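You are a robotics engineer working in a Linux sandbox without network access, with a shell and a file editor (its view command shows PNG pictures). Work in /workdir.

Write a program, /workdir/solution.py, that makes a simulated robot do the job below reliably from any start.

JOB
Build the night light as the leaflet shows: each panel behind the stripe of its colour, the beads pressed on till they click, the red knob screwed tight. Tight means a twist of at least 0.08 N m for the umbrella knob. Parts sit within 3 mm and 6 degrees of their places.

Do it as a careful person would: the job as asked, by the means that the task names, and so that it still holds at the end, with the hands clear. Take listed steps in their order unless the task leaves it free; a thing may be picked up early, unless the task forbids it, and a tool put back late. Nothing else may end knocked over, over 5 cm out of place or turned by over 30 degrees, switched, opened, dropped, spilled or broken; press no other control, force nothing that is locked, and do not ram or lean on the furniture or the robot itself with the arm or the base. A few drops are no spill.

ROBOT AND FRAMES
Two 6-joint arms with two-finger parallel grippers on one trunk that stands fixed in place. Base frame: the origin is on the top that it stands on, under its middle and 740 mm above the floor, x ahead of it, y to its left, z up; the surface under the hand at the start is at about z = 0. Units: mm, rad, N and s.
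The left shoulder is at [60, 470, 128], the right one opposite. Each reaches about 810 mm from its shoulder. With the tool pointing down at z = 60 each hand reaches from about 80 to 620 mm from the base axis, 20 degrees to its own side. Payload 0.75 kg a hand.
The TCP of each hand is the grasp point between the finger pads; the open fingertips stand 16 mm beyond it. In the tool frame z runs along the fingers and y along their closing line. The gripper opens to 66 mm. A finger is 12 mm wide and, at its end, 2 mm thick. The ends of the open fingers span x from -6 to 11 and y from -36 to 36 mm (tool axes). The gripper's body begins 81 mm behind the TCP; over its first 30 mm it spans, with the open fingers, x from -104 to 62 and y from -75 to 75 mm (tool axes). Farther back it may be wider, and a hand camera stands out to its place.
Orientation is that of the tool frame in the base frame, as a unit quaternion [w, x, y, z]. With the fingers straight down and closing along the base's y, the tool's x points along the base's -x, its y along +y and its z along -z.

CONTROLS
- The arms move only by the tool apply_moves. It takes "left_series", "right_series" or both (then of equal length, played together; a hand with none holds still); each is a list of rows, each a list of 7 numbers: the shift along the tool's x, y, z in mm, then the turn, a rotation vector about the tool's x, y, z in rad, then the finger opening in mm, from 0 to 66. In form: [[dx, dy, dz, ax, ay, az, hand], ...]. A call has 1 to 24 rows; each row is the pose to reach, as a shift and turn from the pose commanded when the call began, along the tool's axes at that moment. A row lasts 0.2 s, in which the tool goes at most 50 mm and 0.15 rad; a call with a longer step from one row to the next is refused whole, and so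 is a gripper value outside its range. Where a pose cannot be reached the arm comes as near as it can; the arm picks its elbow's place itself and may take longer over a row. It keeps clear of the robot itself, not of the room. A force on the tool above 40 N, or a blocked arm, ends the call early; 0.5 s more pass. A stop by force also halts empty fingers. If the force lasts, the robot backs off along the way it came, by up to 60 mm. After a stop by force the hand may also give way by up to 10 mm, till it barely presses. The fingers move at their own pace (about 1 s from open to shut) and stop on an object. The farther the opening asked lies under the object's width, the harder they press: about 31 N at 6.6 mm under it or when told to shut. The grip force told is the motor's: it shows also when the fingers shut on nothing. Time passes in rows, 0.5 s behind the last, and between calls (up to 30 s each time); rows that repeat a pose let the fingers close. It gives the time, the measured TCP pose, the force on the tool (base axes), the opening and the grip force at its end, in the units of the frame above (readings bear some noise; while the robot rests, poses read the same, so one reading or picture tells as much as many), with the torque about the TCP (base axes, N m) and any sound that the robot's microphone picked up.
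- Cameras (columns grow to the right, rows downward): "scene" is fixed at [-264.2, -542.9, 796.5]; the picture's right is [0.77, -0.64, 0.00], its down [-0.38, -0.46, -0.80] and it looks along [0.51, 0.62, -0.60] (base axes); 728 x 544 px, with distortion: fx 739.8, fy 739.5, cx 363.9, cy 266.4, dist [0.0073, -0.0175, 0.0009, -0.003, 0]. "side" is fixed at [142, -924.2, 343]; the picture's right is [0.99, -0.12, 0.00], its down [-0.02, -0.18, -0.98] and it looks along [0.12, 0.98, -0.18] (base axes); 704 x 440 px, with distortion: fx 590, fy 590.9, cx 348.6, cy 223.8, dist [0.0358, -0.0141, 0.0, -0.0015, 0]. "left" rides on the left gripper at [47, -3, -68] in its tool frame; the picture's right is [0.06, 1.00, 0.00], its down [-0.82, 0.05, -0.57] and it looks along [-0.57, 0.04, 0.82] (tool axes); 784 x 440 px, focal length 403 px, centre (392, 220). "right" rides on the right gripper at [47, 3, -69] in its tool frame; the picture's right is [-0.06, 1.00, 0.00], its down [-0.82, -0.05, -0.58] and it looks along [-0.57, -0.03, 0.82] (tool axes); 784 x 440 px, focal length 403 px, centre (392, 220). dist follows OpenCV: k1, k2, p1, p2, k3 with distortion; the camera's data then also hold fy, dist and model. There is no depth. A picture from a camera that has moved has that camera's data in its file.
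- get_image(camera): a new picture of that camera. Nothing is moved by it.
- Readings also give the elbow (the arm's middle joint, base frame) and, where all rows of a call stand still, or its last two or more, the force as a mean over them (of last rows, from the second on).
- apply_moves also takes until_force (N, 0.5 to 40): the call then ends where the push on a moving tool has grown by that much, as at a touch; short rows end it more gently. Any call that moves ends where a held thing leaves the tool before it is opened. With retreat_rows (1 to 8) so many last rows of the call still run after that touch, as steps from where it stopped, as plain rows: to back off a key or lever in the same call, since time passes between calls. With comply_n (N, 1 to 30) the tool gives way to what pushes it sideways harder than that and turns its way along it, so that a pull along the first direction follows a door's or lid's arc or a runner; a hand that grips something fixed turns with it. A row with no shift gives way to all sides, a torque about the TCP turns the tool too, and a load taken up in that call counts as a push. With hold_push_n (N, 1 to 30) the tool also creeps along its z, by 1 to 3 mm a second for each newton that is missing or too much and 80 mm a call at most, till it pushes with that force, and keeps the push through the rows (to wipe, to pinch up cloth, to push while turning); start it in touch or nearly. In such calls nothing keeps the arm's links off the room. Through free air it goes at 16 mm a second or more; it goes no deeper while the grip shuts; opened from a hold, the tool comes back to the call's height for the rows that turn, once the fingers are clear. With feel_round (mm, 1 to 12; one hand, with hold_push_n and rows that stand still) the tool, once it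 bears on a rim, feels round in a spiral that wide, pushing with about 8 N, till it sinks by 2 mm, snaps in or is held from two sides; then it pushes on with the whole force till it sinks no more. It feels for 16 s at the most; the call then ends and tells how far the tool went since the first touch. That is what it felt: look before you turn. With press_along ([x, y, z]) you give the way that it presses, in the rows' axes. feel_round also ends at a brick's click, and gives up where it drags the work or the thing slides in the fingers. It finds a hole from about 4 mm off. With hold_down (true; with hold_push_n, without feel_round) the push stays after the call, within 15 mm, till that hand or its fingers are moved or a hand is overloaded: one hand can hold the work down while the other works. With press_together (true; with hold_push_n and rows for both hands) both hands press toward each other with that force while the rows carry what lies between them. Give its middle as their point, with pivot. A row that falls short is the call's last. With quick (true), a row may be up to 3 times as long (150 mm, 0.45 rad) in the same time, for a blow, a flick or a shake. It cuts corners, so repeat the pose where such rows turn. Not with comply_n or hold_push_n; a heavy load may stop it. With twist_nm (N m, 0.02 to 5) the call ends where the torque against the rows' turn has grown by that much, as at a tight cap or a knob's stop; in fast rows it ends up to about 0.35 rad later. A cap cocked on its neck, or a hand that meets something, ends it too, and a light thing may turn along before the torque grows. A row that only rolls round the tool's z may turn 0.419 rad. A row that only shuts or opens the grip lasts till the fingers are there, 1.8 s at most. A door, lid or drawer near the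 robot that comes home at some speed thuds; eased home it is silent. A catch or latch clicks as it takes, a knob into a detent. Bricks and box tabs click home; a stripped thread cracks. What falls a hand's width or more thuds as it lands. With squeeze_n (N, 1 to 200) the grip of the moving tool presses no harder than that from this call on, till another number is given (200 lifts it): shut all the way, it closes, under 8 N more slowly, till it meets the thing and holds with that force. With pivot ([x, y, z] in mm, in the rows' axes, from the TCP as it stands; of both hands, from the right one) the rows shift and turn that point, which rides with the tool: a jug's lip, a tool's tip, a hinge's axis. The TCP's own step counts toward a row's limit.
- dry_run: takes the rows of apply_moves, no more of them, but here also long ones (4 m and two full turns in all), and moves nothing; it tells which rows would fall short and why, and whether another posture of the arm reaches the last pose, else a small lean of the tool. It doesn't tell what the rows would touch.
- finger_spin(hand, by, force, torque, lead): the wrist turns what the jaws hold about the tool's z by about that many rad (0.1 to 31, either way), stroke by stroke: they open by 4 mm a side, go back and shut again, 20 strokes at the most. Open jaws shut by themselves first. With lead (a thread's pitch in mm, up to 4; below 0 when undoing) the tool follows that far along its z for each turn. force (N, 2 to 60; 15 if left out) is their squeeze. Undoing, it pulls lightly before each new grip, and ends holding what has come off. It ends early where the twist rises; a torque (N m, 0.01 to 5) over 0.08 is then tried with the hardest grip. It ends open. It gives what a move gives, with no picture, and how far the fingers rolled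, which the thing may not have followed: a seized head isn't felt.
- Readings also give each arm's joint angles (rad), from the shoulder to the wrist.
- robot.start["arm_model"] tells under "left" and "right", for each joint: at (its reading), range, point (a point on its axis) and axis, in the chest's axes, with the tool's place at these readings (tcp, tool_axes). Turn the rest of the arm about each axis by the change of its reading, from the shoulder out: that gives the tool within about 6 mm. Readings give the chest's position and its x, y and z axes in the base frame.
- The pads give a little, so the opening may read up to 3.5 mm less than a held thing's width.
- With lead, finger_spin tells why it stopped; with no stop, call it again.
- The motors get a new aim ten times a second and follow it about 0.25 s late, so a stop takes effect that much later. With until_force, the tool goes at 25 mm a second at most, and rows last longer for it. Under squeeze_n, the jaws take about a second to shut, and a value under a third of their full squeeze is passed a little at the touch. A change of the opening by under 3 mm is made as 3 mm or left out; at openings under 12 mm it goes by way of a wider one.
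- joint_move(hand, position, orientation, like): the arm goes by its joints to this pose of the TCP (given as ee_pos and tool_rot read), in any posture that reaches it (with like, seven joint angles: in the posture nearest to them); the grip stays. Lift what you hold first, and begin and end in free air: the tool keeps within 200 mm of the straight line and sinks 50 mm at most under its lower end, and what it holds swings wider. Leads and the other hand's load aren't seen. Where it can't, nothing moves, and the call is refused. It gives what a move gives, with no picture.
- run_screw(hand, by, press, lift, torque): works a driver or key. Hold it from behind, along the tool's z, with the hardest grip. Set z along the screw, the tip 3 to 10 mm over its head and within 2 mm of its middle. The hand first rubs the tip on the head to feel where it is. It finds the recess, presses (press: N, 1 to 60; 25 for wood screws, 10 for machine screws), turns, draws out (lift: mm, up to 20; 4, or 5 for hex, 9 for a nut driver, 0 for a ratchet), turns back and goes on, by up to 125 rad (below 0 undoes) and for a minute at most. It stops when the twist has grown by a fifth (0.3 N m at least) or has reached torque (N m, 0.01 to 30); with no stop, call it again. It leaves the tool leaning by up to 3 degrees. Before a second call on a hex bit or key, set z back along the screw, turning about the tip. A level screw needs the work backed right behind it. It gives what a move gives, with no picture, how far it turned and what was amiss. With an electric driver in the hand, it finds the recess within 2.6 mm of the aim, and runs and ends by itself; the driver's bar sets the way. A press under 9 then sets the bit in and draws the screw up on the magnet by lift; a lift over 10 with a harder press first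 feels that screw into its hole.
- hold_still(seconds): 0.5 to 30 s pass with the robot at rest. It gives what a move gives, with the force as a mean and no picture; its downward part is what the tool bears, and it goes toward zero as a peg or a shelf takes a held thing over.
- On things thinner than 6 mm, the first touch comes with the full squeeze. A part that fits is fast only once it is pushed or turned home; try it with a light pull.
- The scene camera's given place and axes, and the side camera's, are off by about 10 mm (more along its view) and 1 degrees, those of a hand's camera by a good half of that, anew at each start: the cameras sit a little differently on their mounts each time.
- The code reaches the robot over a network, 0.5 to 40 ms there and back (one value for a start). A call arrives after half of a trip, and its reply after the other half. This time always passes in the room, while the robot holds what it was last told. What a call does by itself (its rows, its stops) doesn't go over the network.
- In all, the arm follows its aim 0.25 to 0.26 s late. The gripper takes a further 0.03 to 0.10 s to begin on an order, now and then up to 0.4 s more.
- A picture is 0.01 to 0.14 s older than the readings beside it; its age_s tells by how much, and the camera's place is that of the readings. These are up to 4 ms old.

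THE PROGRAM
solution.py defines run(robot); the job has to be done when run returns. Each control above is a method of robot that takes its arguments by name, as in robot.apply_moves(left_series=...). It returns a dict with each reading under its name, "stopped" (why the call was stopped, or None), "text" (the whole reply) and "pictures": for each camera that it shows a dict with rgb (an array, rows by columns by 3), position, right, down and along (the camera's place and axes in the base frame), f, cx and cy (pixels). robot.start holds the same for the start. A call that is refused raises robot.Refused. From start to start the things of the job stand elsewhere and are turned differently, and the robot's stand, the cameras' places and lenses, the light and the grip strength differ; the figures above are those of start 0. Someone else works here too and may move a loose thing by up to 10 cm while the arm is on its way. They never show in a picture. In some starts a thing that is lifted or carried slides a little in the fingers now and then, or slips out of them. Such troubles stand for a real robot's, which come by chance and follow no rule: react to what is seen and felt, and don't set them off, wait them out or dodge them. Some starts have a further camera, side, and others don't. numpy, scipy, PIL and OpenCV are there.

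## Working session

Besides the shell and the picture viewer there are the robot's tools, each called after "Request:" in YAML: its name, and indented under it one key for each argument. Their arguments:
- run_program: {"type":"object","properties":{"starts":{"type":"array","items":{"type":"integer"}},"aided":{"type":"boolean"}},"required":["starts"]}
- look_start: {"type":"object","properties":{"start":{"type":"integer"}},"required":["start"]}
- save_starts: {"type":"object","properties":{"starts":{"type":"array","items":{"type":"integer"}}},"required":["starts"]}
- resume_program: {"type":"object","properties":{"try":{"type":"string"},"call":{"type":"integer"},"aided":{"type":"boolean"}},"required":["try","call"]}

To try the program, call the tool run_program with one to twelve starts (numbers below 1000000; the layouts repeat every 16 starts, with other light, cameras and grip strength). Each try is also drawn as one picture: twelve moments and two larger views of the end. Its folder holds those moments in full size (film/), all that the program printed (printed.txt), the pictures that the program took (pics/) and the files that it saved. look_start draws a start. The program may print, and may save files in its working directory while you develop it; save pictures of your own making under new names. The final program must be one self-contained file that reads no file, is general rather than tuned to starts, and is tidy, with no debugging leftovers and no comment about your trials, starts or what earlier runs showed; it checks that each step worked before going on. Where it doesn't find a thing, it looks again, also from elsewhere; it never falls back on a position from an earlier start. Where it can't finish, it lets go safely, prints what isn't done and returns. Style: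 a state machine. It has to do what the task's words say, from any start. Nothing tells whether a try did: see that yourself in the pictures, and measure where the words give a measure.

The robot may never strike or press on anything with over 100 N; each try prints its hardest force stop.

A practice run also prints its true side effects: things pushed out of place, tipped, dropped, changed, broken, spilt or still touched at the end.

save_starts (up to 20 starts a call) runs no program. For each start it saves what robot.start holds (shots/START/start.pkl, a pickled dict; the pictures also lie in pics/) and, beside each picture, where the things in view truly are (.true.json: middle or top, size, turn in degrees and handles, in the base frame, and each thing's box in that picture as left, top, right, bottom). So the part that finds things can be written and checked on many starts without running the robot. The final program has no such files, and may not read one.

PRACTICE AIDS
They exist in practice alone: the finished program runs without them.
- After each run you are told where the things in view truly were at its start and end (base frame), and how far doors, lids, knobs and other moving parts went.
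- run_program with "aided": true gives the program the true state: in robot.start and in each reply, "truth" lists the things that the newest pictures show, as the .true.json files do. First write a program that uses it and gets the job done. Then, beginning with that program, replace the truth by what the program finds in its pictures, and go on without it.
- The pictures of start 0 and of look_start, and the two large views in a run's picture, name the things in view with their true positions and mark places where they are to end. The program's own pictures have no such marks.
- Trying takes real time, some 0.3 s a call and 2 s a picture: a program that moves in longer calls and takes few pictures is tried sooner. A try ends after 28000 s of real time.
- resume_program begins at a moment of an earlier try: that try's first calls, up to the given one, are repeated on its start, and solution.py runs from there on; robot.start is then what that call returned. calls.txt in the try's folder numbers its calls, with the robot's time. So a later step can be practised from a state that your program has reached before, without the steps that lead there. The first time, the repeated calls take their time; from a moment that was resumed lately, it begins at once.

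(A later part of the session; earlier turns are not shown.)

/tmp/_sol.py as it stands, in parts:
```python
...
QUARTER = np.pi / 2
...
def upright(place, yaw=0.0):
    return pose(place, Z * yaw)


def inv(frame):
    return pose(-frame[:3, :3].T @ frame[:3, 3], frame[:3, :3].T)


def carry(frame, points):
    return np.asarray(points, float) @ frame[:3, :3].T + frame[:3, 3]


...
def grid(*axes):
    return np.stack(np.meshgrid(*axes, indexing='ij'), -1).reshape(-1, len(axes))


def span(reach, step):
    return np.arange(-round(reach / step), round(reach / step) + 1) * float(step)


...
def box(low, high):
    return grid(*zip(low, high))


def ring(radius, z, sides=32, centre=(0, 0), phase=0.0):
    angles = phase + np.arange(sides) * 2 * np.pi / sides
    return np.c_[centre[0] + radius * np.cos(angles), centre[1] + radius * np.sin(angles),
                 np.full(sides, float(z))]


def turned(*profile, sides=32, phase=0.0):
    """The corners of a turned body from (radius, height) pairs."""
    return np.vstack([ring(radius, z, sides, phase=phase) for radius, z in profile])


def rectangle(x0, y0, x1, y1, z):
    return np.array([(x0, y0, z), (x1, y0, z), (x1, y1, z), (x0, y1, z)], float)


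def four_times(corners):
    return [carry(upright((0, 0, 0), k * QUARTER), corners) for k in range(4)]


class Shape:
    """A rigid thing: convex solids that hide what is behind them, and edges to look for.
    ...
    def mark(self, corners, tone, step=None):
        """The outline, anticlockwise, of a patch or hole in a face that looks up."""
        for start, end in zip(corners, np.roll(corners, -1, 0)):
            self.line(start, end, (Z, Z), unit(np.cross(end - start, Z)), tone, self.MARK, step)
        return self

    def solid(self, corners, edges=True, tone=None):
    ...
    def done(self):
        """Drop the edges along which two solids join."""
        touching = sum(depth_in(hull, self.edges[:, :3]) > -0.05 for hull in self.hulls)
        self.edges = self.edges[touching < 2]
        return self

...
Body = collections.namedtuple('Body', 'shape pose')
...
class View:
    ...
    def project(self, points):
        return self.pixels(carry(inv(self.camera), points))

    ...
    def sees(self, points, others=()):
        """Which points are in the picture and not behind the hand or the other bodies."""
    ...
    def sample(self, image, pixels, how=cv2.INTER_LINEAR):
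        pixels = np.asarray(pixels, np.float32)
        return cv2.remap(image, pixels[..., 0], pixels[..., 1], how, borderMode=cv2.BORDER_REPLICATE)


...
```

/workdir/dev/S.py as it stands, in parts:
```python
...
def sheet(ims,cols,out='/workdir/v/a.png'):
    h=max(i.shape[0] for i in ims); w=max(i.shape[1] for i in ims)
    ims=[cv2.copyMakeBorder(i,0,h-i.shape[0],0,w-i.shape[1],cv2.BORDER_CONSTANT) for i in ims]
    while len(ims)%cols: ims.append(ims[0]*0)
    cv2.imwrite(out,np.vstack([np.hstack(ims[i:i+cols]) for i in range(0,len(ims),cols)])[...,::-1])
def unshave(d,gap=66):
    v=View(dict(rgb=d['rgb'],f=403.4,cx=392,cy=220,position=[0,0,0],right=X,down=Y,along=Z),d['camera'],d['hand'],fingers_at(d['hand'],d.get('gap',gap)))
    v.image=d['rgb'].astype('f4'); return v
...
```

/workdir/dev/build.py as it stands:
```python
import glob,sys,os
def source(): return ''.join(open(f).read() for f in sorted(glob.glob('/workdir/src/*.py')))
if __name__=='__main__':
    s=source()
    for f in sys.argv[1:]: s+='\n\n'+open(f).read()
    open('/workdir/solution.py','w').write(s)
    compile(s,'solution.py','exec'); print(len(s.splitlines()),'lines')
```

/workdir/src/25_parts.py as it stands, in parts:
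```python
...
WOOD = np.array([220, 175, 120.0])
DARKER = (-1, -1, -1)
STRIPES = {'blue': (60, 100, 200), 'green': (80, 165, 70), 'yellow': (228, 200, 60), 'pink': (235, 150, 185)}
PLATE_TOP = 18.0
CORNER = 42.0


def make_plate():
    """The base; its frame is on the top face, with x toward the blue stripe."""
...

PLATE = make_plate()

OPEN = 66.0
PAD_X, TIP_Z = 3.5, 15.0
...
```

View /workdir/start0/pics/000_scene.png

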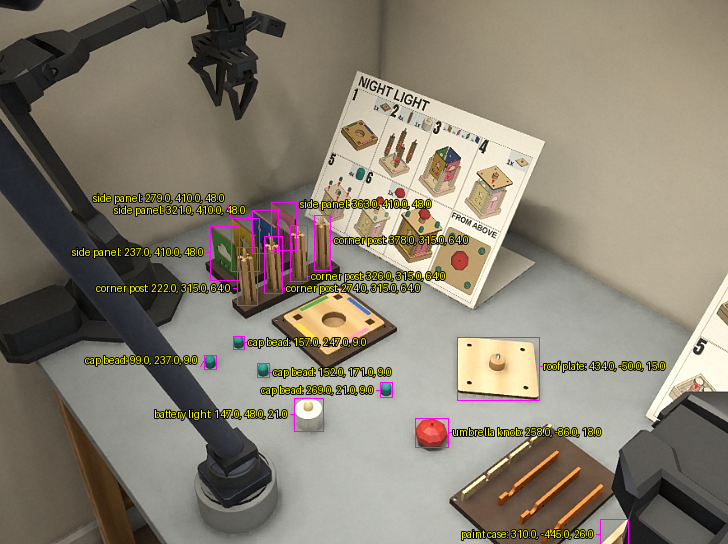

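```bash
cd /workdir && cat dev/exp2.py; cat dev/t8.py; ls shots/0 shots/0/pics runs; python3 - <<'E'
import json,glob
for f in glob.glob('/workdir/shots/0/pics/*scene*.true.json'):
    d=json.load(open(f)); 
    for t in (d if isinstance(d,list) else d.get('things',d)): print(t)
E
```

```text
def run(robot):
    robot=Rec(robot); LOG=[]; t=_tm.time()
    arm,right,plate=calibrate(robot,LOG); W=plate@inv(upright((300,185,18)))
    def shot(tag,H=None,a=arm):
        if H is not None:
            if a.posture(H) is None: print('unreachable',tag); return
            a.move(H)
        d=shave(a.look()); d['gap']=a.gap; d['left']=arm.hand; LOG.append((tag,d))
    def at(p,yaw,tilt=(0,0,0)): return W@hand_pose(p,yaw*DEG,tilt)@pose((-PAD_X,0,0))
    def hop(H,z=190): arm.move(shifted(arm.goal,Z*max(0,z-arm.goal[2,3])),shifted(H,Z*max(0,z-H[2,3])),H)
    right.jump(hand_pose((350,-330,240),60*DEG))
    def show(tag,tip):
        T=np.array([330,60,130.]); back=arm.goal
        for k,(yaw,tilt) in enumerate(((0,0),(-90,0),(-90,-75))):
            H=hand_pose((0,0,0),yaw*DEG,X*tilt*DEG); H=shifted(H,T-carry(H,(0,0,tip)))
            if k==0: hop(H,200); right.move(aim(T,90*DEG,np.array([0,-45])*DEG,150,35)); shot(tag+'_in')
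            else: arm.move(H)
            shot(tag+'_side',a=right)
        right.move(shifted(right.goal,(0,-120,60))); arm.move(hand_pose((330,140,200),-90*DEG)); hop(back,200)
    def take(tag,p,yaw,op,up,tip,tilt=(0,0,0)):
        H=at(p,yaw,tilt); arm.grip(op); hop(shifted(H,Z*up)); shot(tag+'_pre'); arm.move(shifted(H,Z*8)); arm.move(H,stride=4); print(tag,'err',untwist(inv(H)@arm.hand)[:3]); shot(tag+'_at')
        arm.grip(0); print(tag,'gap',arm.gap,arm.reading('gripper_force'),arm.force,prose(arm.reply)); shot(tag+'_grip'); arm.move(shifted(H,Z*25),stride=8); shot(tag+'_lift'); show(tag,tip)
        arm.move(shifted(H,Z*3),stride=8); arm.grip(op); arm.move(shifted(H,Z*up))
    for yaw in(0,-45,-90,-135): shot('posts',W@aim((274,315,110),yaw*DEG,(0,0),135,22))
    for yaw in(-135,-90,-45,0): shot('panels',W@aim((321,410,85),yaw*DEG,(0,0),150,22))
    take('post',(222,315,75),0,40,80,50)
    take('panel',(279,410,80),-90,24,60,50)
    take('bead',(152,171,18),-90,36,50,10)
    take('light',(147,48,27),-60,60,60,15)
    take('knob',(258,-86,20),-70,66,60,10,rot(Z*-70*DEG)@Y*-15*DEG)
    _pk.dump((plate,arm.calibration.mount,LOG),open('log.pkl','wb'))
    for yaw in(-20,-55,-100): shot('roof',W@aim((434,-50,10),yaw*DEG,(0,-15*DEG),150,25))
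    _pk.dump((plate,arm.calibration.mount,LOG),open('log.pkl','wb')); print(arm.reply['time_s'],_tm.time()-t)
from S import *
plate,mount,LOG=pickle.load(open('../runs/009_start0/log.pkl','rb')); W=plate@inv(upright((300,185,18))); V=[unshave(d) for t,d in LOG]
def post(h=9.,g=2.5,c=4.,H=90.,ch=1.5,ct=1.5,r=3.,r1=1.4,z1=103.,z2=107.):
    s=Shape((1,0.1,-1.1))
    for k in four_times(np.vstack([box((g,g,0),(h,h,H-ct)),rectangle(g+ch,g+ch,h-ch,h-ch,H)])): s.solid(k)
    s.solid(box((-c,-c,0),(c,c,H-ct))); s.solid(turned((r,H-ct),(r,z1),(r1,z2))); s.solid(np.vstack([box((-6,-6,-11),(6,6,0)),rectangle(-5,-5,5,5,-12)]))
    return s.done()
P=[W@upright((x,315,16)) for x in(222,274,326,378)]; sh=post(); rack=Body(Shape().solid(box((200,298,0),(400,332,15.5)),False),W)
groups=[]
for i in range(3):
    oth=[Body(sh,p) for j,p in enumerate(P) if j!=i]+[rack]
    groups.append([V[10:14]+[V[18]],P[i],np.r_[1,1,0,.02,.02,.05],oth])
h=inv(LOG[20][1]['hand'])@P[0]
groups.append([[V[22]],V[22].hand@h,np.r_[3,3,3,.05,.05,.05],[]]); groups[-1][1]=search([V[22]],sh,groups[-1][1],twist_grid(x=(2,.5),y=(1,.5),z=(2,1)),1.5)
p=parfit(post,dict(h=9.,g=2.5,c=4.,H=90.,ch=1.5,ct=1.5,r=3.,r1=1.4,z1=103.,z2=107.),groups,iters=6); sh=post(**p)
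for G in groups: print(untwist(inv(W)@G[1])*[1,1,1,57,57,57])
ims=[overlay(V[22],[(sh,groups[3][1])],2,(220,40,480,420))]+[overlay(V[k],[(sh,groups[1][1])],4,around(V[k],carry(groups[1][1],(0,0,92)),65)) for k in(10,11)]
sheet(ims,3)
runs:
002_start0
003_start0
003_start16
003_start3
004_start1
005_start1
006_start1
006_start4
007_start0
007_start3
008_start0
008_start2
008_start7
008_start9
009_start0
010_start3

shots/0:
pics
start.pkl

shots/0/pics:
000_left.json
000_left.png
000_left.true.json
000_right.json
000_right.png
000_right.true.json
000_scene.json
000_scene.png
000_scene.true.json
000_side.json
000_side.png
000_side.true.json
{'name': 'battery light', 'centre': [147.0, 48.0, 21.0], 'size': [38.0, 38.0, 41.0], 'yaw': -29.0, 'tilt': 0, 'foot_top_z': [0.0, 41.0], 'box': [294, 398, 323, 431]}
{'name': 'corner post', 'centre': [222.0, 315.0, 64.0], 'size': [18.0, 18.0, 119.0], 'yaw': -90.0, 'tilt': 0, 'foot_top_z': [4.0, 123.0], 'box': [237, 247, 257, 305]}
{'name': 'corner post', 'centre': [274.0, 315.0, 64.0], 'size': [18.0, 18.0, 119.0], 'yaw': -90.0, 'tilt': 0, 'foot_top_z': [4.0, 123.0], 'box': [264, 236, 282, 293]}
{'name': 'corner post', 'centre': [326.0, 315.0, 64.0], 'size': [18.0, 18.0, 119.0], 'yaw': -90.0, 'tilt': 0, 'foot_top_z': [4.0, 123.0], 'box': [290, 225, 307, 281]}
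{'name': 'corner post', 'centre': [378.0, 315.0, 64.0], 'size': [18.0, 18.0, 119.0], 'yaw': -90.0, 'tilt': 0, 'foot_top_z': [4.0, 123.0], 'box': [314, 215, 330, 270]}
{'name': 'side panel', 'centre': [321.0, 410.0, 48.0], 'size': [73.0, 4.0, 89.0], 'yaw': -90.0, 'tilt': 0, 'foot_top_z': [3.0, 92.0], 'box': [252, 210, 278, 253]}
{'name': 'side panel', 'centre': [237.0, 410.0, 48.0], 'size': [73.0, 4.0, 89.0], 'yaw': -90.0, 'tilt': 0, 'foot_top_z': [3.0, 92.0], 'box': [210, 226, 239, 280]}
{'name': 'side panel', 'centre': [363.0, 410.0, 48.0], 'size': [73.0, 4.0, 89.0], 'yaw': -90.0, 'tilt': 0, 'foot_top_z': [3.0, 92.0], 'box': [271, 202, 296, 250]}
{'name': 'side panel', 'centre': [279.0, 410.0, 48.0], 'size': [73.0, 4.0, 89.0], 'yaw': -90.0, 'tilt': 0, 'foot_top_z': [3.0, 92.0], 'box': [231, 218, 259, 271]}
{'name': 'roof plate', 'centre': [434.0, -50.0, 15.0], 'size': [120.0, 120.0, 30.0], 'yaw': 43.0, 'tilt': 0, 'foot_top_z': [0.0, 30.0], 'box': [457, 337, 539, 400]}
{'name': 'cap bead', 'centre': [99.0, 237.0, 9.0], 'size': [16.0, 16.0, 17.0], 'yaw': -3.0, 'tilt': 0, 'foot_top_z': [0.0, 17.0], 'box': [204, 355, 216, 369]}
{'name': 'cap bead', 'centre': [157.0, 247.0, 9.0], 'size': [16.0, 16.0, 17.0], 'yaw': -117.0, 'tilt': 0, 'foot_top_z': [0.0, 17.0], 'box': [233, 336, 244, 349]}
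{'name': 'cap bead', 'centre': [152.0, 171.0, 9.0], 'size': [16.0, 16.0, 17.0], 'yaw': -55.0, 'tilt': 0, 'foot_top_z': [0.0, 17.0], 'box': [257, 363, 269, 377]}
{'name': 'cap bead', 'centre': [269.0, 21.0, 9.0], 'size': [16.0, 16.0, 17.0], 'yaw': -111.0, 'tilt': 0, 'foot_top_z': [0.0, 17.0], 'box': [380, 382, 392, 397]}
{'name': 'umbrella knob', 'centre': [258.0, -86.0, 18.0], 'size': [46.0, 46.0, 35.0], 'yaw': -98.0, 'tilt': 0, 'foot_top_z': [0.0, 35.0], 'box': [415, 418, 448, 447]}
{'name': 'paint case', 'centre': [310.0, -445.0, 26.0], 'size': [190.0, 130.0, 53.0], 'yaw': -90.0, 'tilt': 0, 'foot_top_z': [0.0, 53.0], 'box': [600, 519, 628, 546]}
```

```bash
cd /workdir && ls v | head -50; python3 - <<'E'
import cv2,numpy as np
im=cv2.imread('shots/0/pics/000_scene.png')
src=np.float32([[357,70],[546,140],[474,308],[300,222]]); dst=np.float32([[0,0],[1100,0],[1100,800],[0,800]])
o=cv2.warpPerspective(im,cv2.getPerspectiveTransform(src,dst),(1100,800),flags=cv2.INTER_CUBIC)
cv2.imwrite('v/a.png',o)
E
```

```text
a.png
b.png
m0.png
m1.png
m2.png
m3.png
m4.png
```

View /workdir/v/a.png

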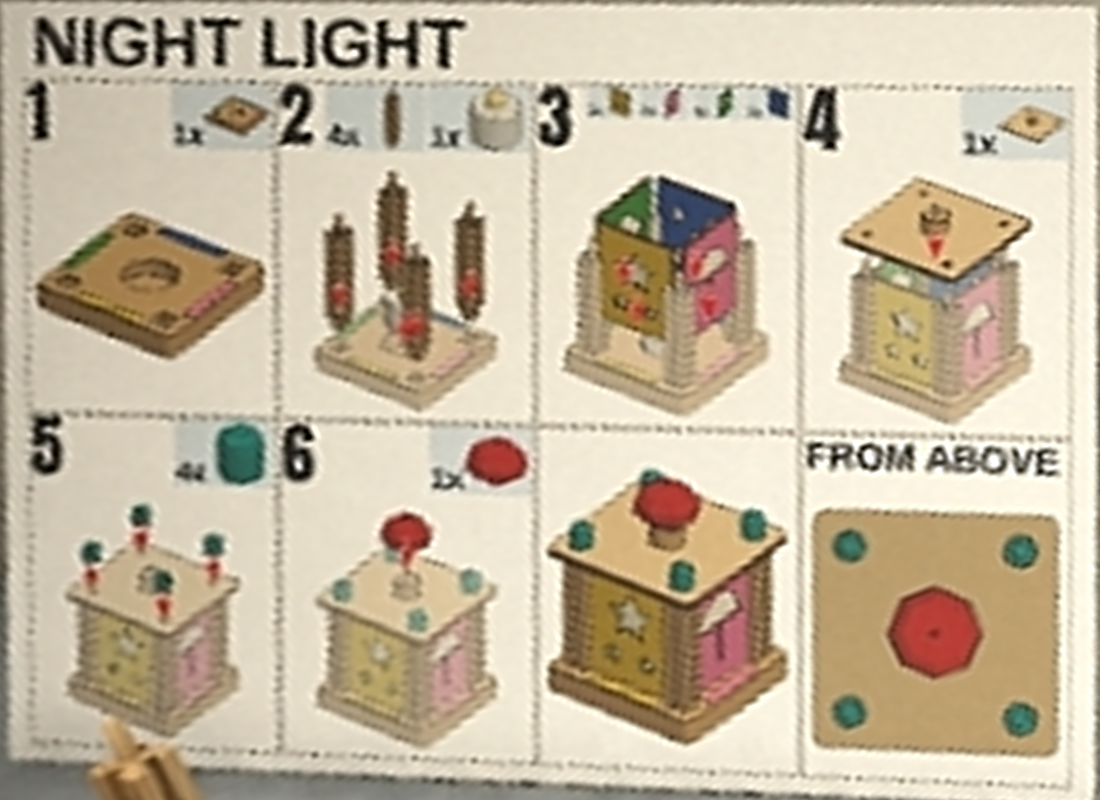

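```bash
cd /workdir && python3 - <<'E'
import json,glob,pickle,numpy as np
for s in range(16):
    T={}
    for f in glob.glob(f'/workdir/shots/{s}/pics/*.true.json'):
        d=json.load(open(f))
        for t in (d if isinstance(d,list) else d.get('things',d)): T[(t['name'],tuple(t['centre']))]=t
    g=lambda n:sorted([(int(t['centre'][0]),int(t['centre'][1]),int(t['yaw'])) for k,t in T.items() if k[0]==n])
    st=pickle.load(open(f'shots/{s}/start.pkl','rb'))
    print(s,'post',g('corner post')[:1],len(g('corner post')),'pan',g('side panel')[:1],'L',g('battery light'),'K',g('umbrella knob'),'R',g('roof plate'),'B',[b[:2] for b in g('cap bead')],'r',np.round(st['right_ee_pos']), 'l',np.round(st['left_ee_pos']))
print(set(k[0] for k in T))
E
python3 dev/mont.py 2>/dev/null | head -3; cat dev/mont.py | head -20
```

```text
0 post [(222, 315, -90)] 4 pan [(237, 410, -90)] L [(147, 48, -29)] K [(258, -86, -98)] R [(434, -50, 43)] B [(99, 237), (152, 171), (157, 247), (269, 21)] r [ 396. -470.  203.] l [324. 494. 280.]
1 post [(222, 315, -90)] 4 pan [(237, 410, -90)] L [(105, 133, 27)] K [(161, -38, -102)] R [(386, -17, 90)] B [(165, 202), (178, 250), (182, 87)] r [ 395. -470.  203.] l [272. 403. 302.]
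2 post [(222, 365, -90)] 4 pan [(237, 460, -90)] L [(209, 111, 148)] K [(136, 40, -103)] R [(350, 13, 24)] B [(127, 343), (140, 259), (145, 197), (196, 266)] r [ 395. -471.  204.] l [304. 357. 255.]
3 post [(222, 315, -90)] 4 pan [(237, 410, -90)] L [(137, 156, -86)] K [(223, 37, -109)] R [(360, -39, -38)] B [(138, 293), (176, 253), (183, 148), (184, 105)] r [ 396. -470.  204.] l [335. 494. 292.]
4 post [(222, 315, -90)] 4 pan [(237, 410, -90)] L [(107, 82, -42)] K [(208, 6, -100)] R [(355, -53, -103)] B [(152, 144), (162, 251), (177, 61), (293, 78)] r [ 396. -470.  203.] l [329. 455. 271.]
5 post [(222, 315, -90)] 4 pan [(237, 410, -90)] L [(142, 75, -85)] K [(225, -12, 126)] R [(476, -53, -103)] B [(138, 249), (148, 165), (177, 236), (268, 71)] r [289.   2. 211.] l [301. 416. 279.]
6 post [(222, 315, -90)] 4 pan [(237, 410, -90)] L [(135, 112, -79)] K [(144, 32, 157)] R [(313, -85, -80)] B [(139, 195), (157, 231), (205, 39), (294, 48)] r [ 396. -469.  203.] l [282. 309. 312.]
7 post [(222, 315, -90)] 4 pan [(237, 410, -90)] L [(125, 131, -89)] K [(130, 54, -81)] R [(446, -35, -154)] B [(149, 198), (159, 254), (188, 392), (268, 15)] r [289.  11. 211.] l [348. 417. 311.]
8 post [(222, 315, -90)] 4 pan [(237, 410, -90)] L [(153, 63, -114)] K [(217, -48, -70)] R [(470, -54, -176)] B [(86, 279), (162, 176), (162, 242), (263, 10)] r [ 395. -469.  204.] l [260. 392. 328.]
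9 post [(222, 315, -90)] 4 pan [(237, 410, -90)] L [(232, 54, -83)] K [(141, 42, -126)] R [(376, -70, 37)] B [(110, 193), (167, 225), (185, 110), (198, 262)] r [289.   4. 211.] l [390. 412. 244.]
10 post [(222, 315, -90)] 4 pan [(237, 410, -90)] L [(124, 168, -108)] K [(211, -13, -95)] R [(360, -44, -160)] B [(115, 260), (137, 222), (170, 90), (173, 252)] r [ 396. -471.  204.] l [322. 334. 271.]
11 post [(222, 315, -90)] 4 pan [(237, 410, -90)] L [(137, 110, -60)] K [(226, 28, -80)] R [(345, -11, -16)] B [(153, 181), (156, 245), (196, 246), (208, 81)] r [ 396. -469.  204.] l [315. 427. 298.]
12 post [(222, 315, -90)] 4 pan [(237, 410, -90)] L [(130, 139, -65)] K [(155, -12, -116)] R [(348, -31, -23)] B [(124, 215), (189, 73), (197, 207), (217, 25)] r [289.   5. 211.] l [307. 320. 327.]
13 post [(222, 315, -90)] 4 pan [(237, 410, -90)] L [(118, 90, -102)] K [(199, 49, -153)] R [(334, 5, -107)] B [(110, 261), (156, 209), (180, 282), (195, 229)] r [ 396. -470.  203.] l [403. 434. 257.]
14 post [(222, 315, -90)] 4 pan [(237, 410, -90)] L [(164, 52, 84)] K [(101, 82, 8)] R [(337, -57, -115)] B [(133, 271), (178, 335), (189, 254), (263, 66)] r [ 396. -470.  203.] l [348. 483. 322.]
15 post [(222, 315, -90)] 4 pan [(237, 410, -90)] L [(131, 175, -53)] K [(193, 65, 151)] R [(365, -27, 67)] B [(158, 304), (186, 249), (202, 165), (263, 81)] r [ 396. -470.  204.] l [306. 370. 303.]
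{'umbrella knob', 'corner post', 'side panel', 'paint case', 'battery light', 'roof plate', 'cap bead'}
0 ['scene', 'right', 'left', 'side'] (544, 728, 3) [-264.2 -542.9  796.5] [ 0.5118  0.6173 -0.5974] 739.8 403.4 (440, 784, 3) [323.6, 494.4, 279.8] [395.8, -470.0, 203.3] [-0.1, -0.0, 127.9]
1 ['scene', 'right', 'left', 'side'] (544, 728, 3) [-429.6 -585.6  718.4] [ 0.5527  0.6685 -0.4977] 739.8 403.4 (440, 784, 3) [272.4, 403.2, 301.8] [395.4, -469.5, 203.2] [0.0, 0.1, 127.8]
2 ['scene', 'right', 'left', 'side'] (544, 728, 3) [-221.3 -542.5  891.1] [ 0.5059  0.549  -0.6654] 587.8 403.4 (440, 784, 3) [304.0, 356.9, 255.4] [395.2, -470.6, 203.5] [-0.1, 0.1, 128.0]
import pickle, cv2, numpy as np, sys
ims=[]
for s in range(20):
    d=pickle.load(open(f'shots/{s}/start.pkl','rb'))
    im=d['pictures']['scene']['rgb'][:,:,::-1].copy()
    print(s, list(d['pictures']), im.shape, d['pictures']['scene']['position'], d['pictures']['scene']['along'], d['pictures']['scene']['f'], d['pictures']['left']['f'], d['pictures']['left']['rgb'].shape, d['left_ee_pos'], d['right_ee_pos'], d['chest position'])
    im=cv2.resize(im,(728,544))
    cv2.putText(im,str(s),(10,40),0,1.4,(0,255,255),3)
    ims.append(im)
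for k in range(5):
    a=ims[4*k:4*k+4]
    cv2.imwrite(f'v/m{k}.png',np.vstack([np.hstack(a[:2]),np.hstack(a[2:])]))
```

```bash
cd /workdir/dev && tail -n +1 t9.py t10.py t11.py t11b.py t8b.py t7.py | cut -c1-420
```

```text
==> t9.py <==
from S import *
plate,mount,LOG=pickle.load(open('../runs/009_start0/log.pkl','rb')); W=plate@inv(upright((300,185,18))); V=[unshave(d) for t,d in LOG]
for k,v in enumerate(V):
    if 'side' in LOG[k][0]: continue
    e=visible_edges(v,PLATE,plate)
    if len(e.points)<60: continue
    f=fit([v],PLATE,plate,np.r_[3,3,3,.0003,.0003,.003],reaches=(6,3,2,1.5))
    print(k,LOG[k][0],v.hand[:3,3].round(),f.count,round(f.share,2),untwist(inv(plate)@f.pose)[[0,1,2,5]]*[1,1,1,57],np.sqrt(np.diag(np.linalg.inv(f.information)))[:3])

==> t10.py <==
from S import *
plate,mount,LOG=pickle.load(open('../runs/009_start0/log.pkl','rb')); W=plate@inv(upright((300,185,18))); V=[unshave(d) for t,d in LOG]
K=W@upright((258,-86,0),-98*DEG)
ims=[overlay(V[k],[],4,around(V[k],carry(K,(0,0,15)),65)) for k in(50,48) if k==50]
log=pickle.load(open('../runs/002_start0/log.pkl','rb'))
for k,c in((10,(365,175)),(11,(402,145))):
    v=View(log[k][3]['pictures']['left']); h=65 if k==10 else 75; ims.append(overlay(v,[],4 if k==10 else 3.5,(c[0]-h,c[1]-h,c[0]+h,c[1]+h)))
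for k in (37,45,34):
    ims.append(overlay(V[k],[],6,around(V[k],carry(K,(0,0,15)),43)))
sheet(ims,3)

==> t11.py <==
from S import *
plate,mount,LOG=pickle.load(open('../runs/010_start3/log.pkl','rb')); W=plate@inv(upright((300,185,18))); V=[unshave(d) for t,d in LOG]
print([(i,t) for i,(t,d) in enumerate(LOG)][10:])
def knob(rf=14.,z0=6.,R=24.9,z1=17.,R2=17.,z2=25.,R3=6.,z3=29.,rt=2.,z4=35.):
    s=Shape((1,-.5,-.5)).solid(turned((R,z0),(R,z1),(R2,z2),(R3,z3),sides=8,phase=PH)); s.edges[:,18]=1
    return s.solid(turned((rf,0),(rf,z0))).solid(turned((rt,z3),(rt,z4),sides=12)).done()
PH=np.pi/8; K=W@upright((223,37,0),-109*DEG); p=dict(rf=14.,z0=6.,R=24.9,z1=17.,R2=17.,z2=25.,R3=6.,z3=29.,rt=2.,z4=35.)
vs=V[10:14]+V[17:19]
for PH in(0,np.pi/8): print(PH,fit(vs,knob(**p),K,np.r_[1,1,0,0,0,.02]).share)
PH=0 if len(sys.argv)>1 else np.pi/8
g=[[vs,K,np.r_[1,1,0,0,0,.05],[]]]
for _ in range(3): p=parfit(knob,p,g,iters=4)
print(untwist(inv(W)@g[0][1])*[1,1,1,57.3,57.3,57.3])
ims=[overlay(V[k],[(knob(**p),g[0][1])],3,around(V[k],carry(K,(0,0,15)),87)) for k in(10,12)]
ims+=[overlay(V[21],[],2,(262,50,522,310))]
ims+=[overlay(V[k],[],2,(262,90,522,350)) for k,(t,d) in enumerate(LOG) if t=='knob_side']
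def roof(h=60.,t=6.,rb=12.,zb=21.,rs=3.,zs=30.,rh=3.6,c=42.):
    s=Shape((1,.1,-1.1)).solid(np.vstack([ring(8,z,32,np.array(k)*(h-8)) for z in(0,t) for k in((1,1),(1,-1),(-1,1),(-1,-1))]))
    for k in grid([-c,c],[-c,c]): s.mark(ring(rh,t,16,k),DARKER)
    return s.solid(turned((rb,t),(rb,zb)),tone=(0,0,0)).solid(turned((rs,zb),(rs,zs-1),(rs-1,zs),sides=16),tone=(-1,0,1)).done()
p=dict(h=60.,t=6.,rb=12.,zb=21.,rs=3.,zs=30.,rh=3.6,c=42.); Rf=W@upright((360,-39,0),-38*DEG); g=[[V[14:17],Rf,np.r_[1,1,0,0,0,.05],[]]]
for _ in range(2): p=parfit(roof,p,g,iters=4)
print(untwist(inv(W)@g[0][1])*[1,1,1,57.3,57.3,57.3])
ims+=[overlay(V[15],[(roof(**p),g[0][1])],6,around(V[15],carry(Rf,(0,0,18)),43)),overlay(V[15],[(roof(**p),g[0][1])],1.5,around(V[15],carry(Rf,(0,0,18)),173)),overlay(V[15],[(roof(**p),g[0][1])],6,around(V[15],carry(Rf,(-50,-50,5)),43))]
sheet(ims,3)

==> t11b.py <==
exec(open('t11.py').read().split("PH=np.pi/8; K")[0]); PH=0
K=W@upright((223,37,0),-109*DEG); p=dict(rf=10.,z0=8.,R=23.,z1=15.,R2=16.5,z2=24.,R3=6.,z3=29.,rt=1.8,z4=35.)
vs=V[10:14]+V[17:19]
g=[[vs,K,np.r_[1,1,0,0,0,.05],[]]]
for _ in range(3): p=parfit(knob,p,g,iters=4)
print(untwist(inv(W)@g[0][1])*[1,1,1,57.3,57.3,57.3])
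h=inv(V[18].hand)@g[0][1]; f=fit([V[21]],knob(**p),V[21].hand@h,np.r_[2,2,2,.05,.05,.1],reaches=(12,8,5,3,2,1.5)); print(f.share,untwist(inv(V[21].hand@h)@f.pose)*[1,1,1,57,57,57],np.sqrt(np.diag(np.linalg.inv(f.information)))*[1,1,1,57,57,57])
ims=[overlay(V[k],[(knob(**p),g[0][1])],3,around(V[k],carry(K,(0,0,15)),87)) for k in(10,12)]+[overlay(V[21],[(knob(**p),f.pose)],2,(280,50,540,310))]
sheet(ims,3)
exec("def roof"+open('t11.py').read().split("def roof")[1].split("p=dict(h=60.")[0])
p=dict(h=60.,t=6.,rb=12.,zb=20.,rs=3.,zs=30.,rh=3.6,c=42.); Rf=W@upright((360,-39,0),-38*DEG); g=[[[V[k]],Rf,np.r_[2,2,2,.01,.01,.05],[]] for k in(14,15,16)]
for _ in range(2): p=parfit(roof,p,g,['h','t','rb','zb','rs','zs','rh'],iters=4)
for G in g: print(untwist(inv(W)@G[1])*[1,1,1,57.3,57.3,57.3])
# racks
plate,mount,LOG=pickle.load(open('../runs/009_start0/log.pkl','rb')); W=plate@inv(upright((300,185,18))); V=[unshave(d) for t,d in LOG]
def rack(x0,x1,y0,y1,z): return Shape().solid(box((x0,y0,0),(x1,y1,z)))
def pt(k,u,z): return carry(inv(W),V[k].on_level(u,z))
print('post rack',pt(21,(1104-784,4),16),pt(21,(1212-784,11),16),pt(18,(390,292),16))
print('panel rack',pt(18,(463,39),12),pt(18,(640,54),12),pt(21,(1273-784,68),12),pt(18,(427,277),12))
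for p in (dict(x0=196.,x1=404.,y0=295.,y1=335.,z=16.),dict(x0=212.,x1=388.,y0=362.,y1=458.,z=12.),dict(x0=228.,x1=372.,y0=113.,y1=257.,z=10.)):
    g=[[V[:22],W,np.zeros(6),[]]]
    for _ in range(3): p=parfit(rack,p,g)

==> t8b.py <==
exec(open('t8.py').read().split("P=[W@")[0])
p=dict(h=9.03,g=2.33,c=4.3,H=90.2,ch=.9,ct=1.1,r=3.02,r1=1.4,z1=104,z2=107.2); sh=post(**p)
P=[W@upright((x,315,16)) for x in(222,274,326,378)];rack=Body(Shape().solid(box((200,298,0),(400,332,15.5)),False),W); h=inv(V[20].hand)@P[0]
groups=[]
for i in range(3):
    oth=[Body(sh,q) for j,q in enumerate(P) if j!=i]+[rack]
    groups.append([V[10:14]+[V[18]],P[i],np.r_[1,1,1,.02,.02,.05],oth])
for k in(19,20,21,22):
    q=P[0] if k<21 else V[k].hand@h
    groups.append([[V[k]],fit([V[k]],sh,q,np.r_[2,2,2,.03,.03,.03],reaches=(16,12,8,4,2.5,1.5,1.5)).pose,np.r_[2,2,2,.03,.03,.03],[]])
p=parfit(post,p,groups,iters=6); sh=post(**p)
for G in groups[:5]: print(untwist(inv(W)@G[1])*[1,1,1,57,57,57])
def panel(w=36.5,t=2.,H=89.,ch=3.):
    return Shape().solid(np.vstack([box((-w,-t,ch),(w,t,H)),rectangle(-w+ch,-t,w-ch,t,0)]))
Q=[W@upright((x,410,3),QUARTER) for x in(237,279,321,363)]; pa=panel(); rack2=Body(Shape().solid(box((215,362,0),(385,458,12)),False),W)
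groups=[[V[14:18]+[V[26]],Q[i],np.r_[1,1,0,.02,.02,.05],[Body(pa,q) for j,q in enumerate(Q) if j!=i]+[rack2]+[Body(sh,q) for q in P]] for i in range(4)]
p=parfit(panel,dict(w=36.5,t=2.,H=89.,ch=3.),groups,['w','t','H']); pa=panel(**p)
for G in groups: print(untwist(inv(W)@G[1])*[1,1,1,57,57,57])
ims=[overlay(V[15],[(pa,G[1]) for G in groups],1,gamma=.6)]
def bead(r=8.,z1=12.,r1=7.,z2=15.,r2=4.,H=17.):
    return Shape((-1,.5,.5)).solid(turned((r,0),(r,z1),(r1,z2),(r2,H)))
groups=[[[V[k] for k in(34,35,4,5,6,7)],W@upright((152,171,0)),np.r_[2,2,0,0,0,0],[]]]
p=parfit(bead,dict(r=8.,z1=12.,r1=7.,z2=15.,r2=4.,H=17.),groups); print(untwist(inv(W)@groups[0][1]))
ims.append(np.hstack([overlay(V[k],[(bead(**p),groups[0][1])],4,around(V[k],carry(groups[0][1],(0,0,9)),48),.5) for k in(34,35)]))
def light(r=19.,c=1.5,H=28.,f0=5.5,f1=6.,z1=34.,f2=3.,z2=41.):
    return Shape().solid(turned((r-c,0),(r,c),(r,H-c),(r-c,H))).solid(turned((f0,H),(f1,z1),(f2,z2)),tone=(.6,.4,-1)).done()
groups=[[[V[k] for k in(34,37,42,43)],W@upright((147,48,0)),np.r_[2,2,0,0,0,0],[]]]
p=parfit(light,dict(r=19.,c=1.5,H=28.,f0=5.5,f1=6.,z1=34.,f2=3.,z2=41.),groups,iters=8); print(untwist(inv(W)@groups[0][1]))
ims.append(np.hstack([overlay(V[k],[(light(**p),groups[0][1])],3,around(V[k],carry(groups[0][1],(0,0,20)),65),.8) for k in(34,42)]))
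ims.append(overlay(V[43],[(light(**p),groups[0][1])],2,(200,50,590,270),.8))
sheet(ims,2)

==> t7.py <==
from S import *
src=open('../runs/009_start0/solution.py').read().replace('robot=Rec(robot); LOG=[]','global LOG,plate,arm; LOG=[]')
G={}; exec(src,G)
try: G['run'](Replay('009_start0'))
except BaseException as e: print(repr(e))
LOG=G['LOG']; pickle.dump((G['plate'],G['arm'].calibration.mount,LOG),open('../runs/009_start0/log.pkl','wb'))
print([(i,t) for i,(t,d) in enumerate(LOG)])
ims=[]
for t,d in LOG:
    if t.endswith('_side'): ims.append(cv2.resize((255*(d['rgb']/255.)**.7).astype('u1')[90:350,262:522],None,fx=2,fy=2,interpolation=cv2.INTER_CUBIC))
sheet(ims,3)
sheet([d['rgb'] for t,d in LOG if t in('post_pre','post_lift','post_in','panel_pre','panel_in','bead_pre','bead_lift','light_lift')],2,'../v/b.png')
```

```bash
cd /workdir/dev && cat > t12.py <<'E'
from S import *
plate,mount,LOG=pickle.load(open('../runs/008_start7/log.pkl','rb'))[:3]
V=[unshave(d) for t,d in LOG]
print([t for t,d in LOG])
ims=[cv2.resize((255*(v.image/255)**.7).astype('u1'),(392,220),interpolation=cv2.INTER_AREA) for v in V]
sheet(ims,4)
E
python3 t12.py
```

```text
['tour', 'tour', 'tour', 'tour', 'tour', 'tour', 'tour', 'tour', 'tour', 'tour', 'survey', 'survey', 'survey', 'survey', 'survey', 'survey', 'survey', 'survey', 'survey', 'survey']
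```

View /workdir/v/a.png

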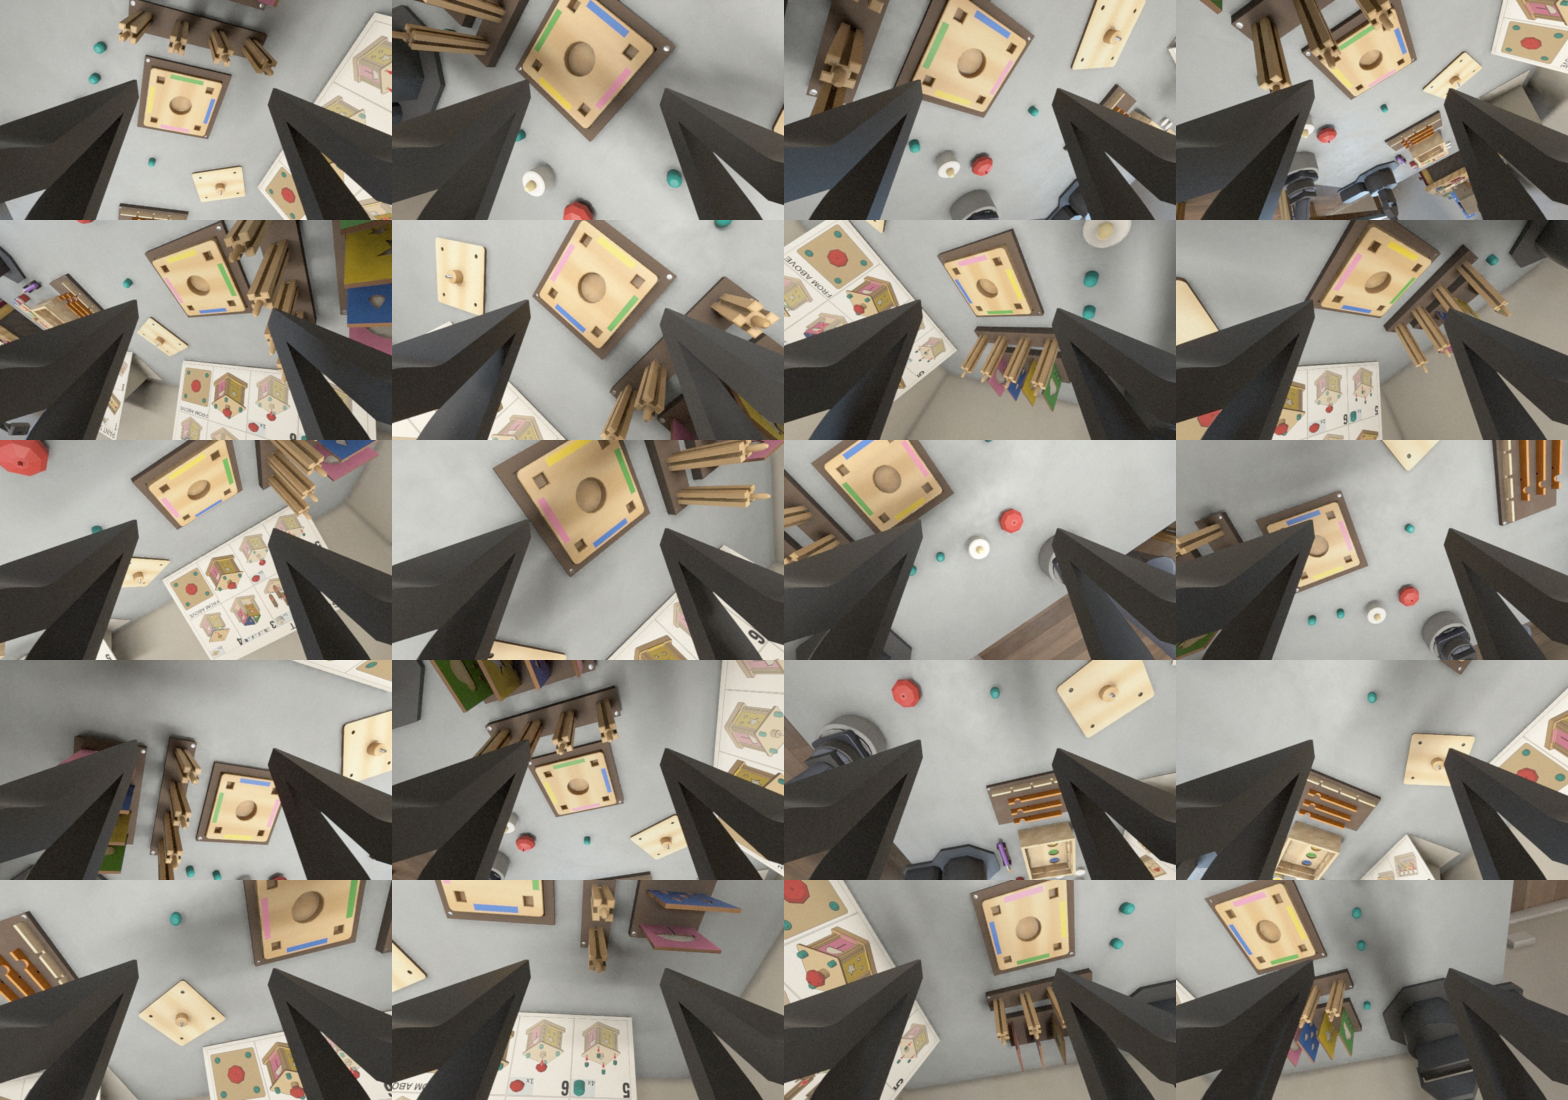

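```bash
cd /workdir && python3 - <<'E'
s=open('src/25_parts.py').read()
a=s.index("PLATE = make_plate()"); b=s.index("OPEN = 66.0")
new='''def make_post():
    """Its frame is on the shoulder above the tenon."""
    shape = Shape(WOODEN)
    for rib in four_times(np.vstack([box((2.35, 2.35, 0), (9, 9, 89)), rectangle(3.3, 3.3, 8.1, 8.1, POST_TOP)])):
        shape.solid(rib)
    shape.solid(box((-4.4, -4.4, 0), (4.4, 4.4, 89)))
    shape.solid(turned((3, 89), (3, 104), (1.4, PIN_TOP)))
    return shape.solid(np.vstack([box((-6, -6, -11), (6, 6, 0)), rectangle(-5, -5, 5, 5, -12)])).done()


def make_panel():
    return Shape().solid(np.vstack([box((-36.45, -2.05, 3), (36.45, 2.05, 89)), rectangle(-33.45, -2.05, 33.45, 2.05, 0)]))


def make_light():
    shape = Shape().solid(turned((17, 0), (19, 2), (19, 26.4), (17, 28.4)))
    return shape.solid(turned((5.5, 28.4), (6.4, 33), (3, 41)), tone=(0.6, 0.4, -1)).done()


def make_roof():
    shape = Shape().solid(np.vstack([ring(6.5, z, centre=corner) for corner in grid([-53.5, 53.5], [-53.5, 53.5])
                                     for z in (0, ROOF_THICKNESS)]))
    for corner in grid([-CORNER, CORNER], [-CORNER, CORNER]):
        shape.mark(ring(3.7, ROOF_THICKNESS, 16, corner), DARKER)
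    shape.solid(turned((12, ROOF_THICKNESS), (12, BOSS_TOP)))
    return shape.solid(turned((2.9, BOSS_TOP), (2.9, 29), (2, STUD_TOP), sides=16), tone=(-1, 0, 1)).done()


def make_bead():
    return Shape((-1, 0.5, 0.5)).solid(turned((7.95, 0), (7.95, 12.4), (7.6, 14), (4, 17)))


def make_knob():
    """Its frame has the corners of the umbrella on its axes."""
    shape = Shape((1, -0.5, -0.5)).solid(turned((22.9, 9.3), (22.9, 18.8), (16.1, 25.1), (6, 29.1), sides=8))
    shape.edges[:, 18] = Shape.CREASE
    return shape.solid(turned((10, 0), (10, 9.3))).solid(turned((1.6, 29.1), (1.6, 35), sides=12)).done()


PLATE = make_plate()

# A kind of part: its shape, the height of its frame where it waits, the turn after which it
# looks the same (0 if round), and which colours it shows, or must not show, at which points.
Kind = collections.namedtuple('Kind', 'name shape rest period signs')

POST = Kind('post', make_post(), 16.0, QUARTER,
            [(np.vstack([ring(6, 88, 4), ring(4, 70, 4), [(0, 0, 98)]]), 'wood', True)])
PANEL_SHAPE = make_panel()
PANELS = [Kind(f'{colour} panel', PANEL_SHAPE, 3.0, np.pi,
               [(grid(span(30, 15), [0], [68, 76, 84]), colour, True), (grid([-43, 43], [0], [84]), colour, False),
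                (grid(span(30, 30), [0], [99]), colour, False)]) for colour in STRIPES]
LIGHT = Kind('light', make_light(), 0.0, 0,
             [(ring(2.5, 34, 4), 'flame', True), (ring(14, 27, 8), 'pale', True)])
ROOF = Kind('roof', make_roof(), 0.0, QUARTER,
            [(np.vstack(four_times(grid([53], [-53, -25, 0, 25], [6]))), 'wood', True), (ring(25, 6, 8), 'wood', True),
             (np.vstack(four_times(grid([70], [-45, 0, 45], [0]))), 'wood', False)])
BEAD = Kind('bead', make_bead(), 0.0, 0, [(ring(4, 9, 6), 'teal', True), (ring(19, 9, 8), 'teal', False)])
KNOB = Kind('knob', make_knob(), 0.0, np.pi / 4, [(ring(16, 18, 8), 'red', True), (ring(34, 18, 8), 'red', False)])

'''
s=s[:a]+new+s[b:]
s=s.replace("DARKER = (-1, -1, -1)\n","DARKER, WOODEN = (-1, -1, -1), (1, 0.1, -1.1)\n").replace("CORNER = 42.0\n","CORNER = 42.0\nPOST_TOP, PIN_TOP = 90.0, 107.0\nROOF_THICKNESS, BOSS_TOP, STUD_TOP = 6.0, 20.0, 30.0\n")
open('src/25_parts.py','w').write(s)
E
cd dev && cat > t13.py <<'E'
from S import *
for st in (0,2,7,9):
    plate,mount,LOG=pickle.load(open(f'../runs/008_start{st}/log.pkl','rb'))[:3]
    V=[unshave(d) for t,d in LOG]; W=plate@inv(upright((300,235 if st==2 else 185,18)))
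    T=[t for t in json.load(open(f'../shots/{st}/pics/000_scene.true.json')) if t['name']=='battery light'][0]['centre']
    L=W@upright((*T[:2],0)); dy=50*(st==2)
    def hsv(v):
        some = v.image[::6, ::6].reshape(-1, 3); plain = some[(some.max(1) > 60) & (np.ptp(some, axis=1) < 0.25 * some.max(1))]; grey=np.median(plain,0)
        return cv2.cvtColor((v.image/grey).astype('f4'),cv2.COLOR_RGB2HSV)
    for v in V:
        P=carry(L,np.vstack([ring(2.5,34,4),ring(14,27,8),ring(40,0,8)]))
        if v.sees(P[:12]).all():
            h=v.sample(hsv(v),v.project(P)[None])[0]; print(st,'light',np.median(h[:4],0),np.median(h[4:12],0),h[4:12,2].min().round(2),np.median(h[12:],0))
    for c,x in zip(('green','yellow','blue','pink'),(237,279,321,363)):
        F=W@upright((x,410+dy,3),QUARTER); out=[]
        for v in V:
            P=carry(F,grid(span(30,15),[0],[76,84])); oth=[Body(PANEL_SHAPE,W@upright((xx,410+dy,3),QUARTER)) for xx in (237,279,321,363) if xx!=x]
            s=v.sees(P,oth)
            if s.sum()>4: out.append(np.median(v.sample(hsv(v),v.project(P[s])[None])[0],0))
        print(st,c,*out)
E
python3 t13.py
```

```text
Traceback (most recent call last):
  File "/workdir/dev/t13.py", line 5, in <module>
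    T=[t for t in json.load(open(f'../shots/{st}/pics/000_scene.true.json')) if t['name']=='battery light'][0]['centre']
                                                                                ~^^^^^^^^
TypeError: string indices must be integers, not 'str'
```

```bash
cd /workdir/dev && cat >> S.py <<'E'
def truth(st):
    T={}
    for f in glob.glob(f'/workdir/shots/{st%16}/pics/*.true.json'):
        for t in json.load(open(f))['things']: T[(t['name'],tuple(t['centre']))]=t
    return list(T.values())
E
sed -i "s#T=\[t for t in json.load(open(f'../shots/{st}/pics/000_scene.true.json'))#T=[t for t in truth(st)#" t13.py; python3 t13.py
```

```text
0 light [42.09  0.39  1.22] [239.97   0.03   1.44] 1.32 [200.94   0.01   1.07]
0 light [41.73  0.39  1.21] [255.45   0.03   1.5 ] 1.11 [217.61   0.04   1.15]
0 light [42.8   0.36  1.13] [112.84   0.02   1.37] 1.34 [220.07   0.04   0.97]
0 light [49.81  0.21  1.4 ] [240.     0.03   1.5 ] 1.5 [57.84  0.01  1.13]
0 light [42.08  0.37  1.3 ] [249.63   0.04   1.5 ] 1.48 [306.27   0.01   1.09]
0 light [41.46  0.39  1.17] [244.29   0.01   1.47] 1.27 [207.14   0.02   1.08]
0 light [44.42  0.32  1.3 ] [243.9    0.03   1.48] 1.47 [257.75   0.     1.07]
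0 green [110.16   0.55   0.6 ] [88.59  0.8   0.3 ] [88.94  0.76  0.27] [101.48   0.51   0.67]
0 yellow [46.44  0.85  0.67] [44.74  0.82  0.89] [42.95  0.83  0.41] [44.79  0.81  1.02]
0 blue [220.3    0.68   0.66] [220.18   0.7    0.6 ] [139.67   0.43   0.62] [25.18  0.54  0.93] [222.15   0.69   0.83]
0 pink [342.04   0.49   0.93] [341.03   0.49   0.82] [343.01   0.47   0.89] [342.88   0.47   0.7 ] [17.25  0.45  0.81] [338.61   0.49   1.13]
2 light [41.19  0.41  1.22] [27.7   0.04  1.59] 1.49 [217.78   0.01   1.07]
2 light [41.93  0.4   1.32] [50.88  0.02  1.76] 1.75 [230.57   0.01   1.2 ]
2 light [41.08  0.41  1.15] [23.7   0.04  1.57] 1.34 [219.93   0.01   1.06]
2 light [40.74  0.42  1.2 ] [38.85  0.05  1.56] 1.1 [223.42   0.02   1.11]
2 light [42.93  0.39  1.18] [41.5   0.03  1.51] 1.27 [187.82   0.02   1.03]
2 light [48.47  0.2   1.46] [30.43  0.05  1.59] 1.42 [54.77  0.01  0.96]
2 light [41.63  0.38  1.3 ] [20.68  0.02  1.66] 1.64 [231.77   0.01   1.13]
2 light [42.13  0.4   1.23] [34.98  0.03  1.66] 1.32 [191.     0.01   1.13]
2 light [40.89  0.42  1.18] [22.39  0.03  1.59] 1.33 [226.53   0.02   1.09]
2 green [106.67   0.54   0.53] [44.2   0.44  0.61] [85.52  0.49  0.62]
2 yellow [44.32  0.83  0.81] [31.71  0.51  0.53] [43.4   0.77  0.94]
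2 blue [221.72   0.67   0.61] [21.68  0.48  0.87] [224.97   0.6    0.69]
2 pink [340.43   0.5    0.83] [30.76  0.49  0.9 ] [341.55   0.49   0.79] [182.62   0.5    0.65] [18.8   0.5   0.78] [343.     0.5    1.01]
7 light [41.41  0.38  1.29] [270.41   0.02   1.59] 1.46 [214.11   0.01   1.12]
7 light [41.02  0.4   1.14] [79.81  0.03  1.43] 1.21 [77.68  0.01  1.  ]
7 light [44.73  0.3   1.35] [285.54   0.02   1.48] 1.46 [220.38   0.01   1.04]
7 light [40.54  0.38  1.28] [281.31   0.02   1.48] 1.45 [216.07   0.01   1.03]
7 green [108.84   0.52   0.61] [34.67  0.42  1.03] [86.82  0.81  0.26] [98.86  0.49  0.65]
7 yellow [45.26  0.82  0.87] [39.58  0.74  0.42] [32.97  0.51  0.55] [45.29  0.8   0.98]
7 blue [221.21   0.64   0.68] [220.42   0.7    0.62] [158.4    0.42   0.72] [24.62  0.49  0.95] [222.34   0.68   0.8 ]
7 pink [342.25   0.48   0.91] [30.69  0.44  1.13] [341.35   0.5    0.85] [344.05   0.47   0.88] [331.1    0.46   0.8 ] [18.63  0.45  0.86]
9 light [42.57  0.38  1.26] [242.53   0.02   1.56] 1.28 [225.53   0.01   1.13]
9 light [40.03  0.39  1.36] [257.83   0.02   1.69] 1.67 [258.16   0.01   1.23]
9 light [40.65  0.4   1.17] [150.37   0.02   1.44] 1.1 [206.14   0.01   1.06]
9 light [40.72  0.39  1.19] [247.1    0.01   1.48] 1.1 [222.04   0.02   1.12]
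9 light [40.31  0.39  1.2 ] [40.1   0.02  1.42] 1.26 [235.88   0.01   1.04]
9 light [42.56  0.23  1.35] [233.23   0.02   1.49] 1.47 [221.3    0.01   1.04]
9 light [42.54  0.36  1.28] [274.17   0.02   1.52] 1.5 [261.25   0.01   1.11]
9 light [41.12  0.4   1.29] [223.94   0.01   1.62] 1.39 [216.7    0.02   1.2 ]
9 light [42.43  0.38  1.19] [119.8    0.02   1.48] 1.21 [198.64   0.02   1.11]
9 green [82.9   0.59  0.35] [109.19   0.51   0.64] [27.2   0.52  0.66] [87.51  0.81  0.3 ] [89.31  0.78  0.26] [105.04   0.49   0.67]
9 yellow [45.17  0.8   0.88] [43.78  0.85  0.41] [32.26  0.51  0.52] [45.23  0.8   0.98]
9 blue [220.43   0.67   0.69] [27.42  0.59  0.92] [22.88  0.51  0.93] [221.01   0.69   0.82]
9 pink [341.22   0.49   0.94] [34.95  0.43  1.07] [341.28   0.49   0.85] [240.23   0.46   0.79] [19.33  0.49  0.86] [339.14   0.49   1.09]
```

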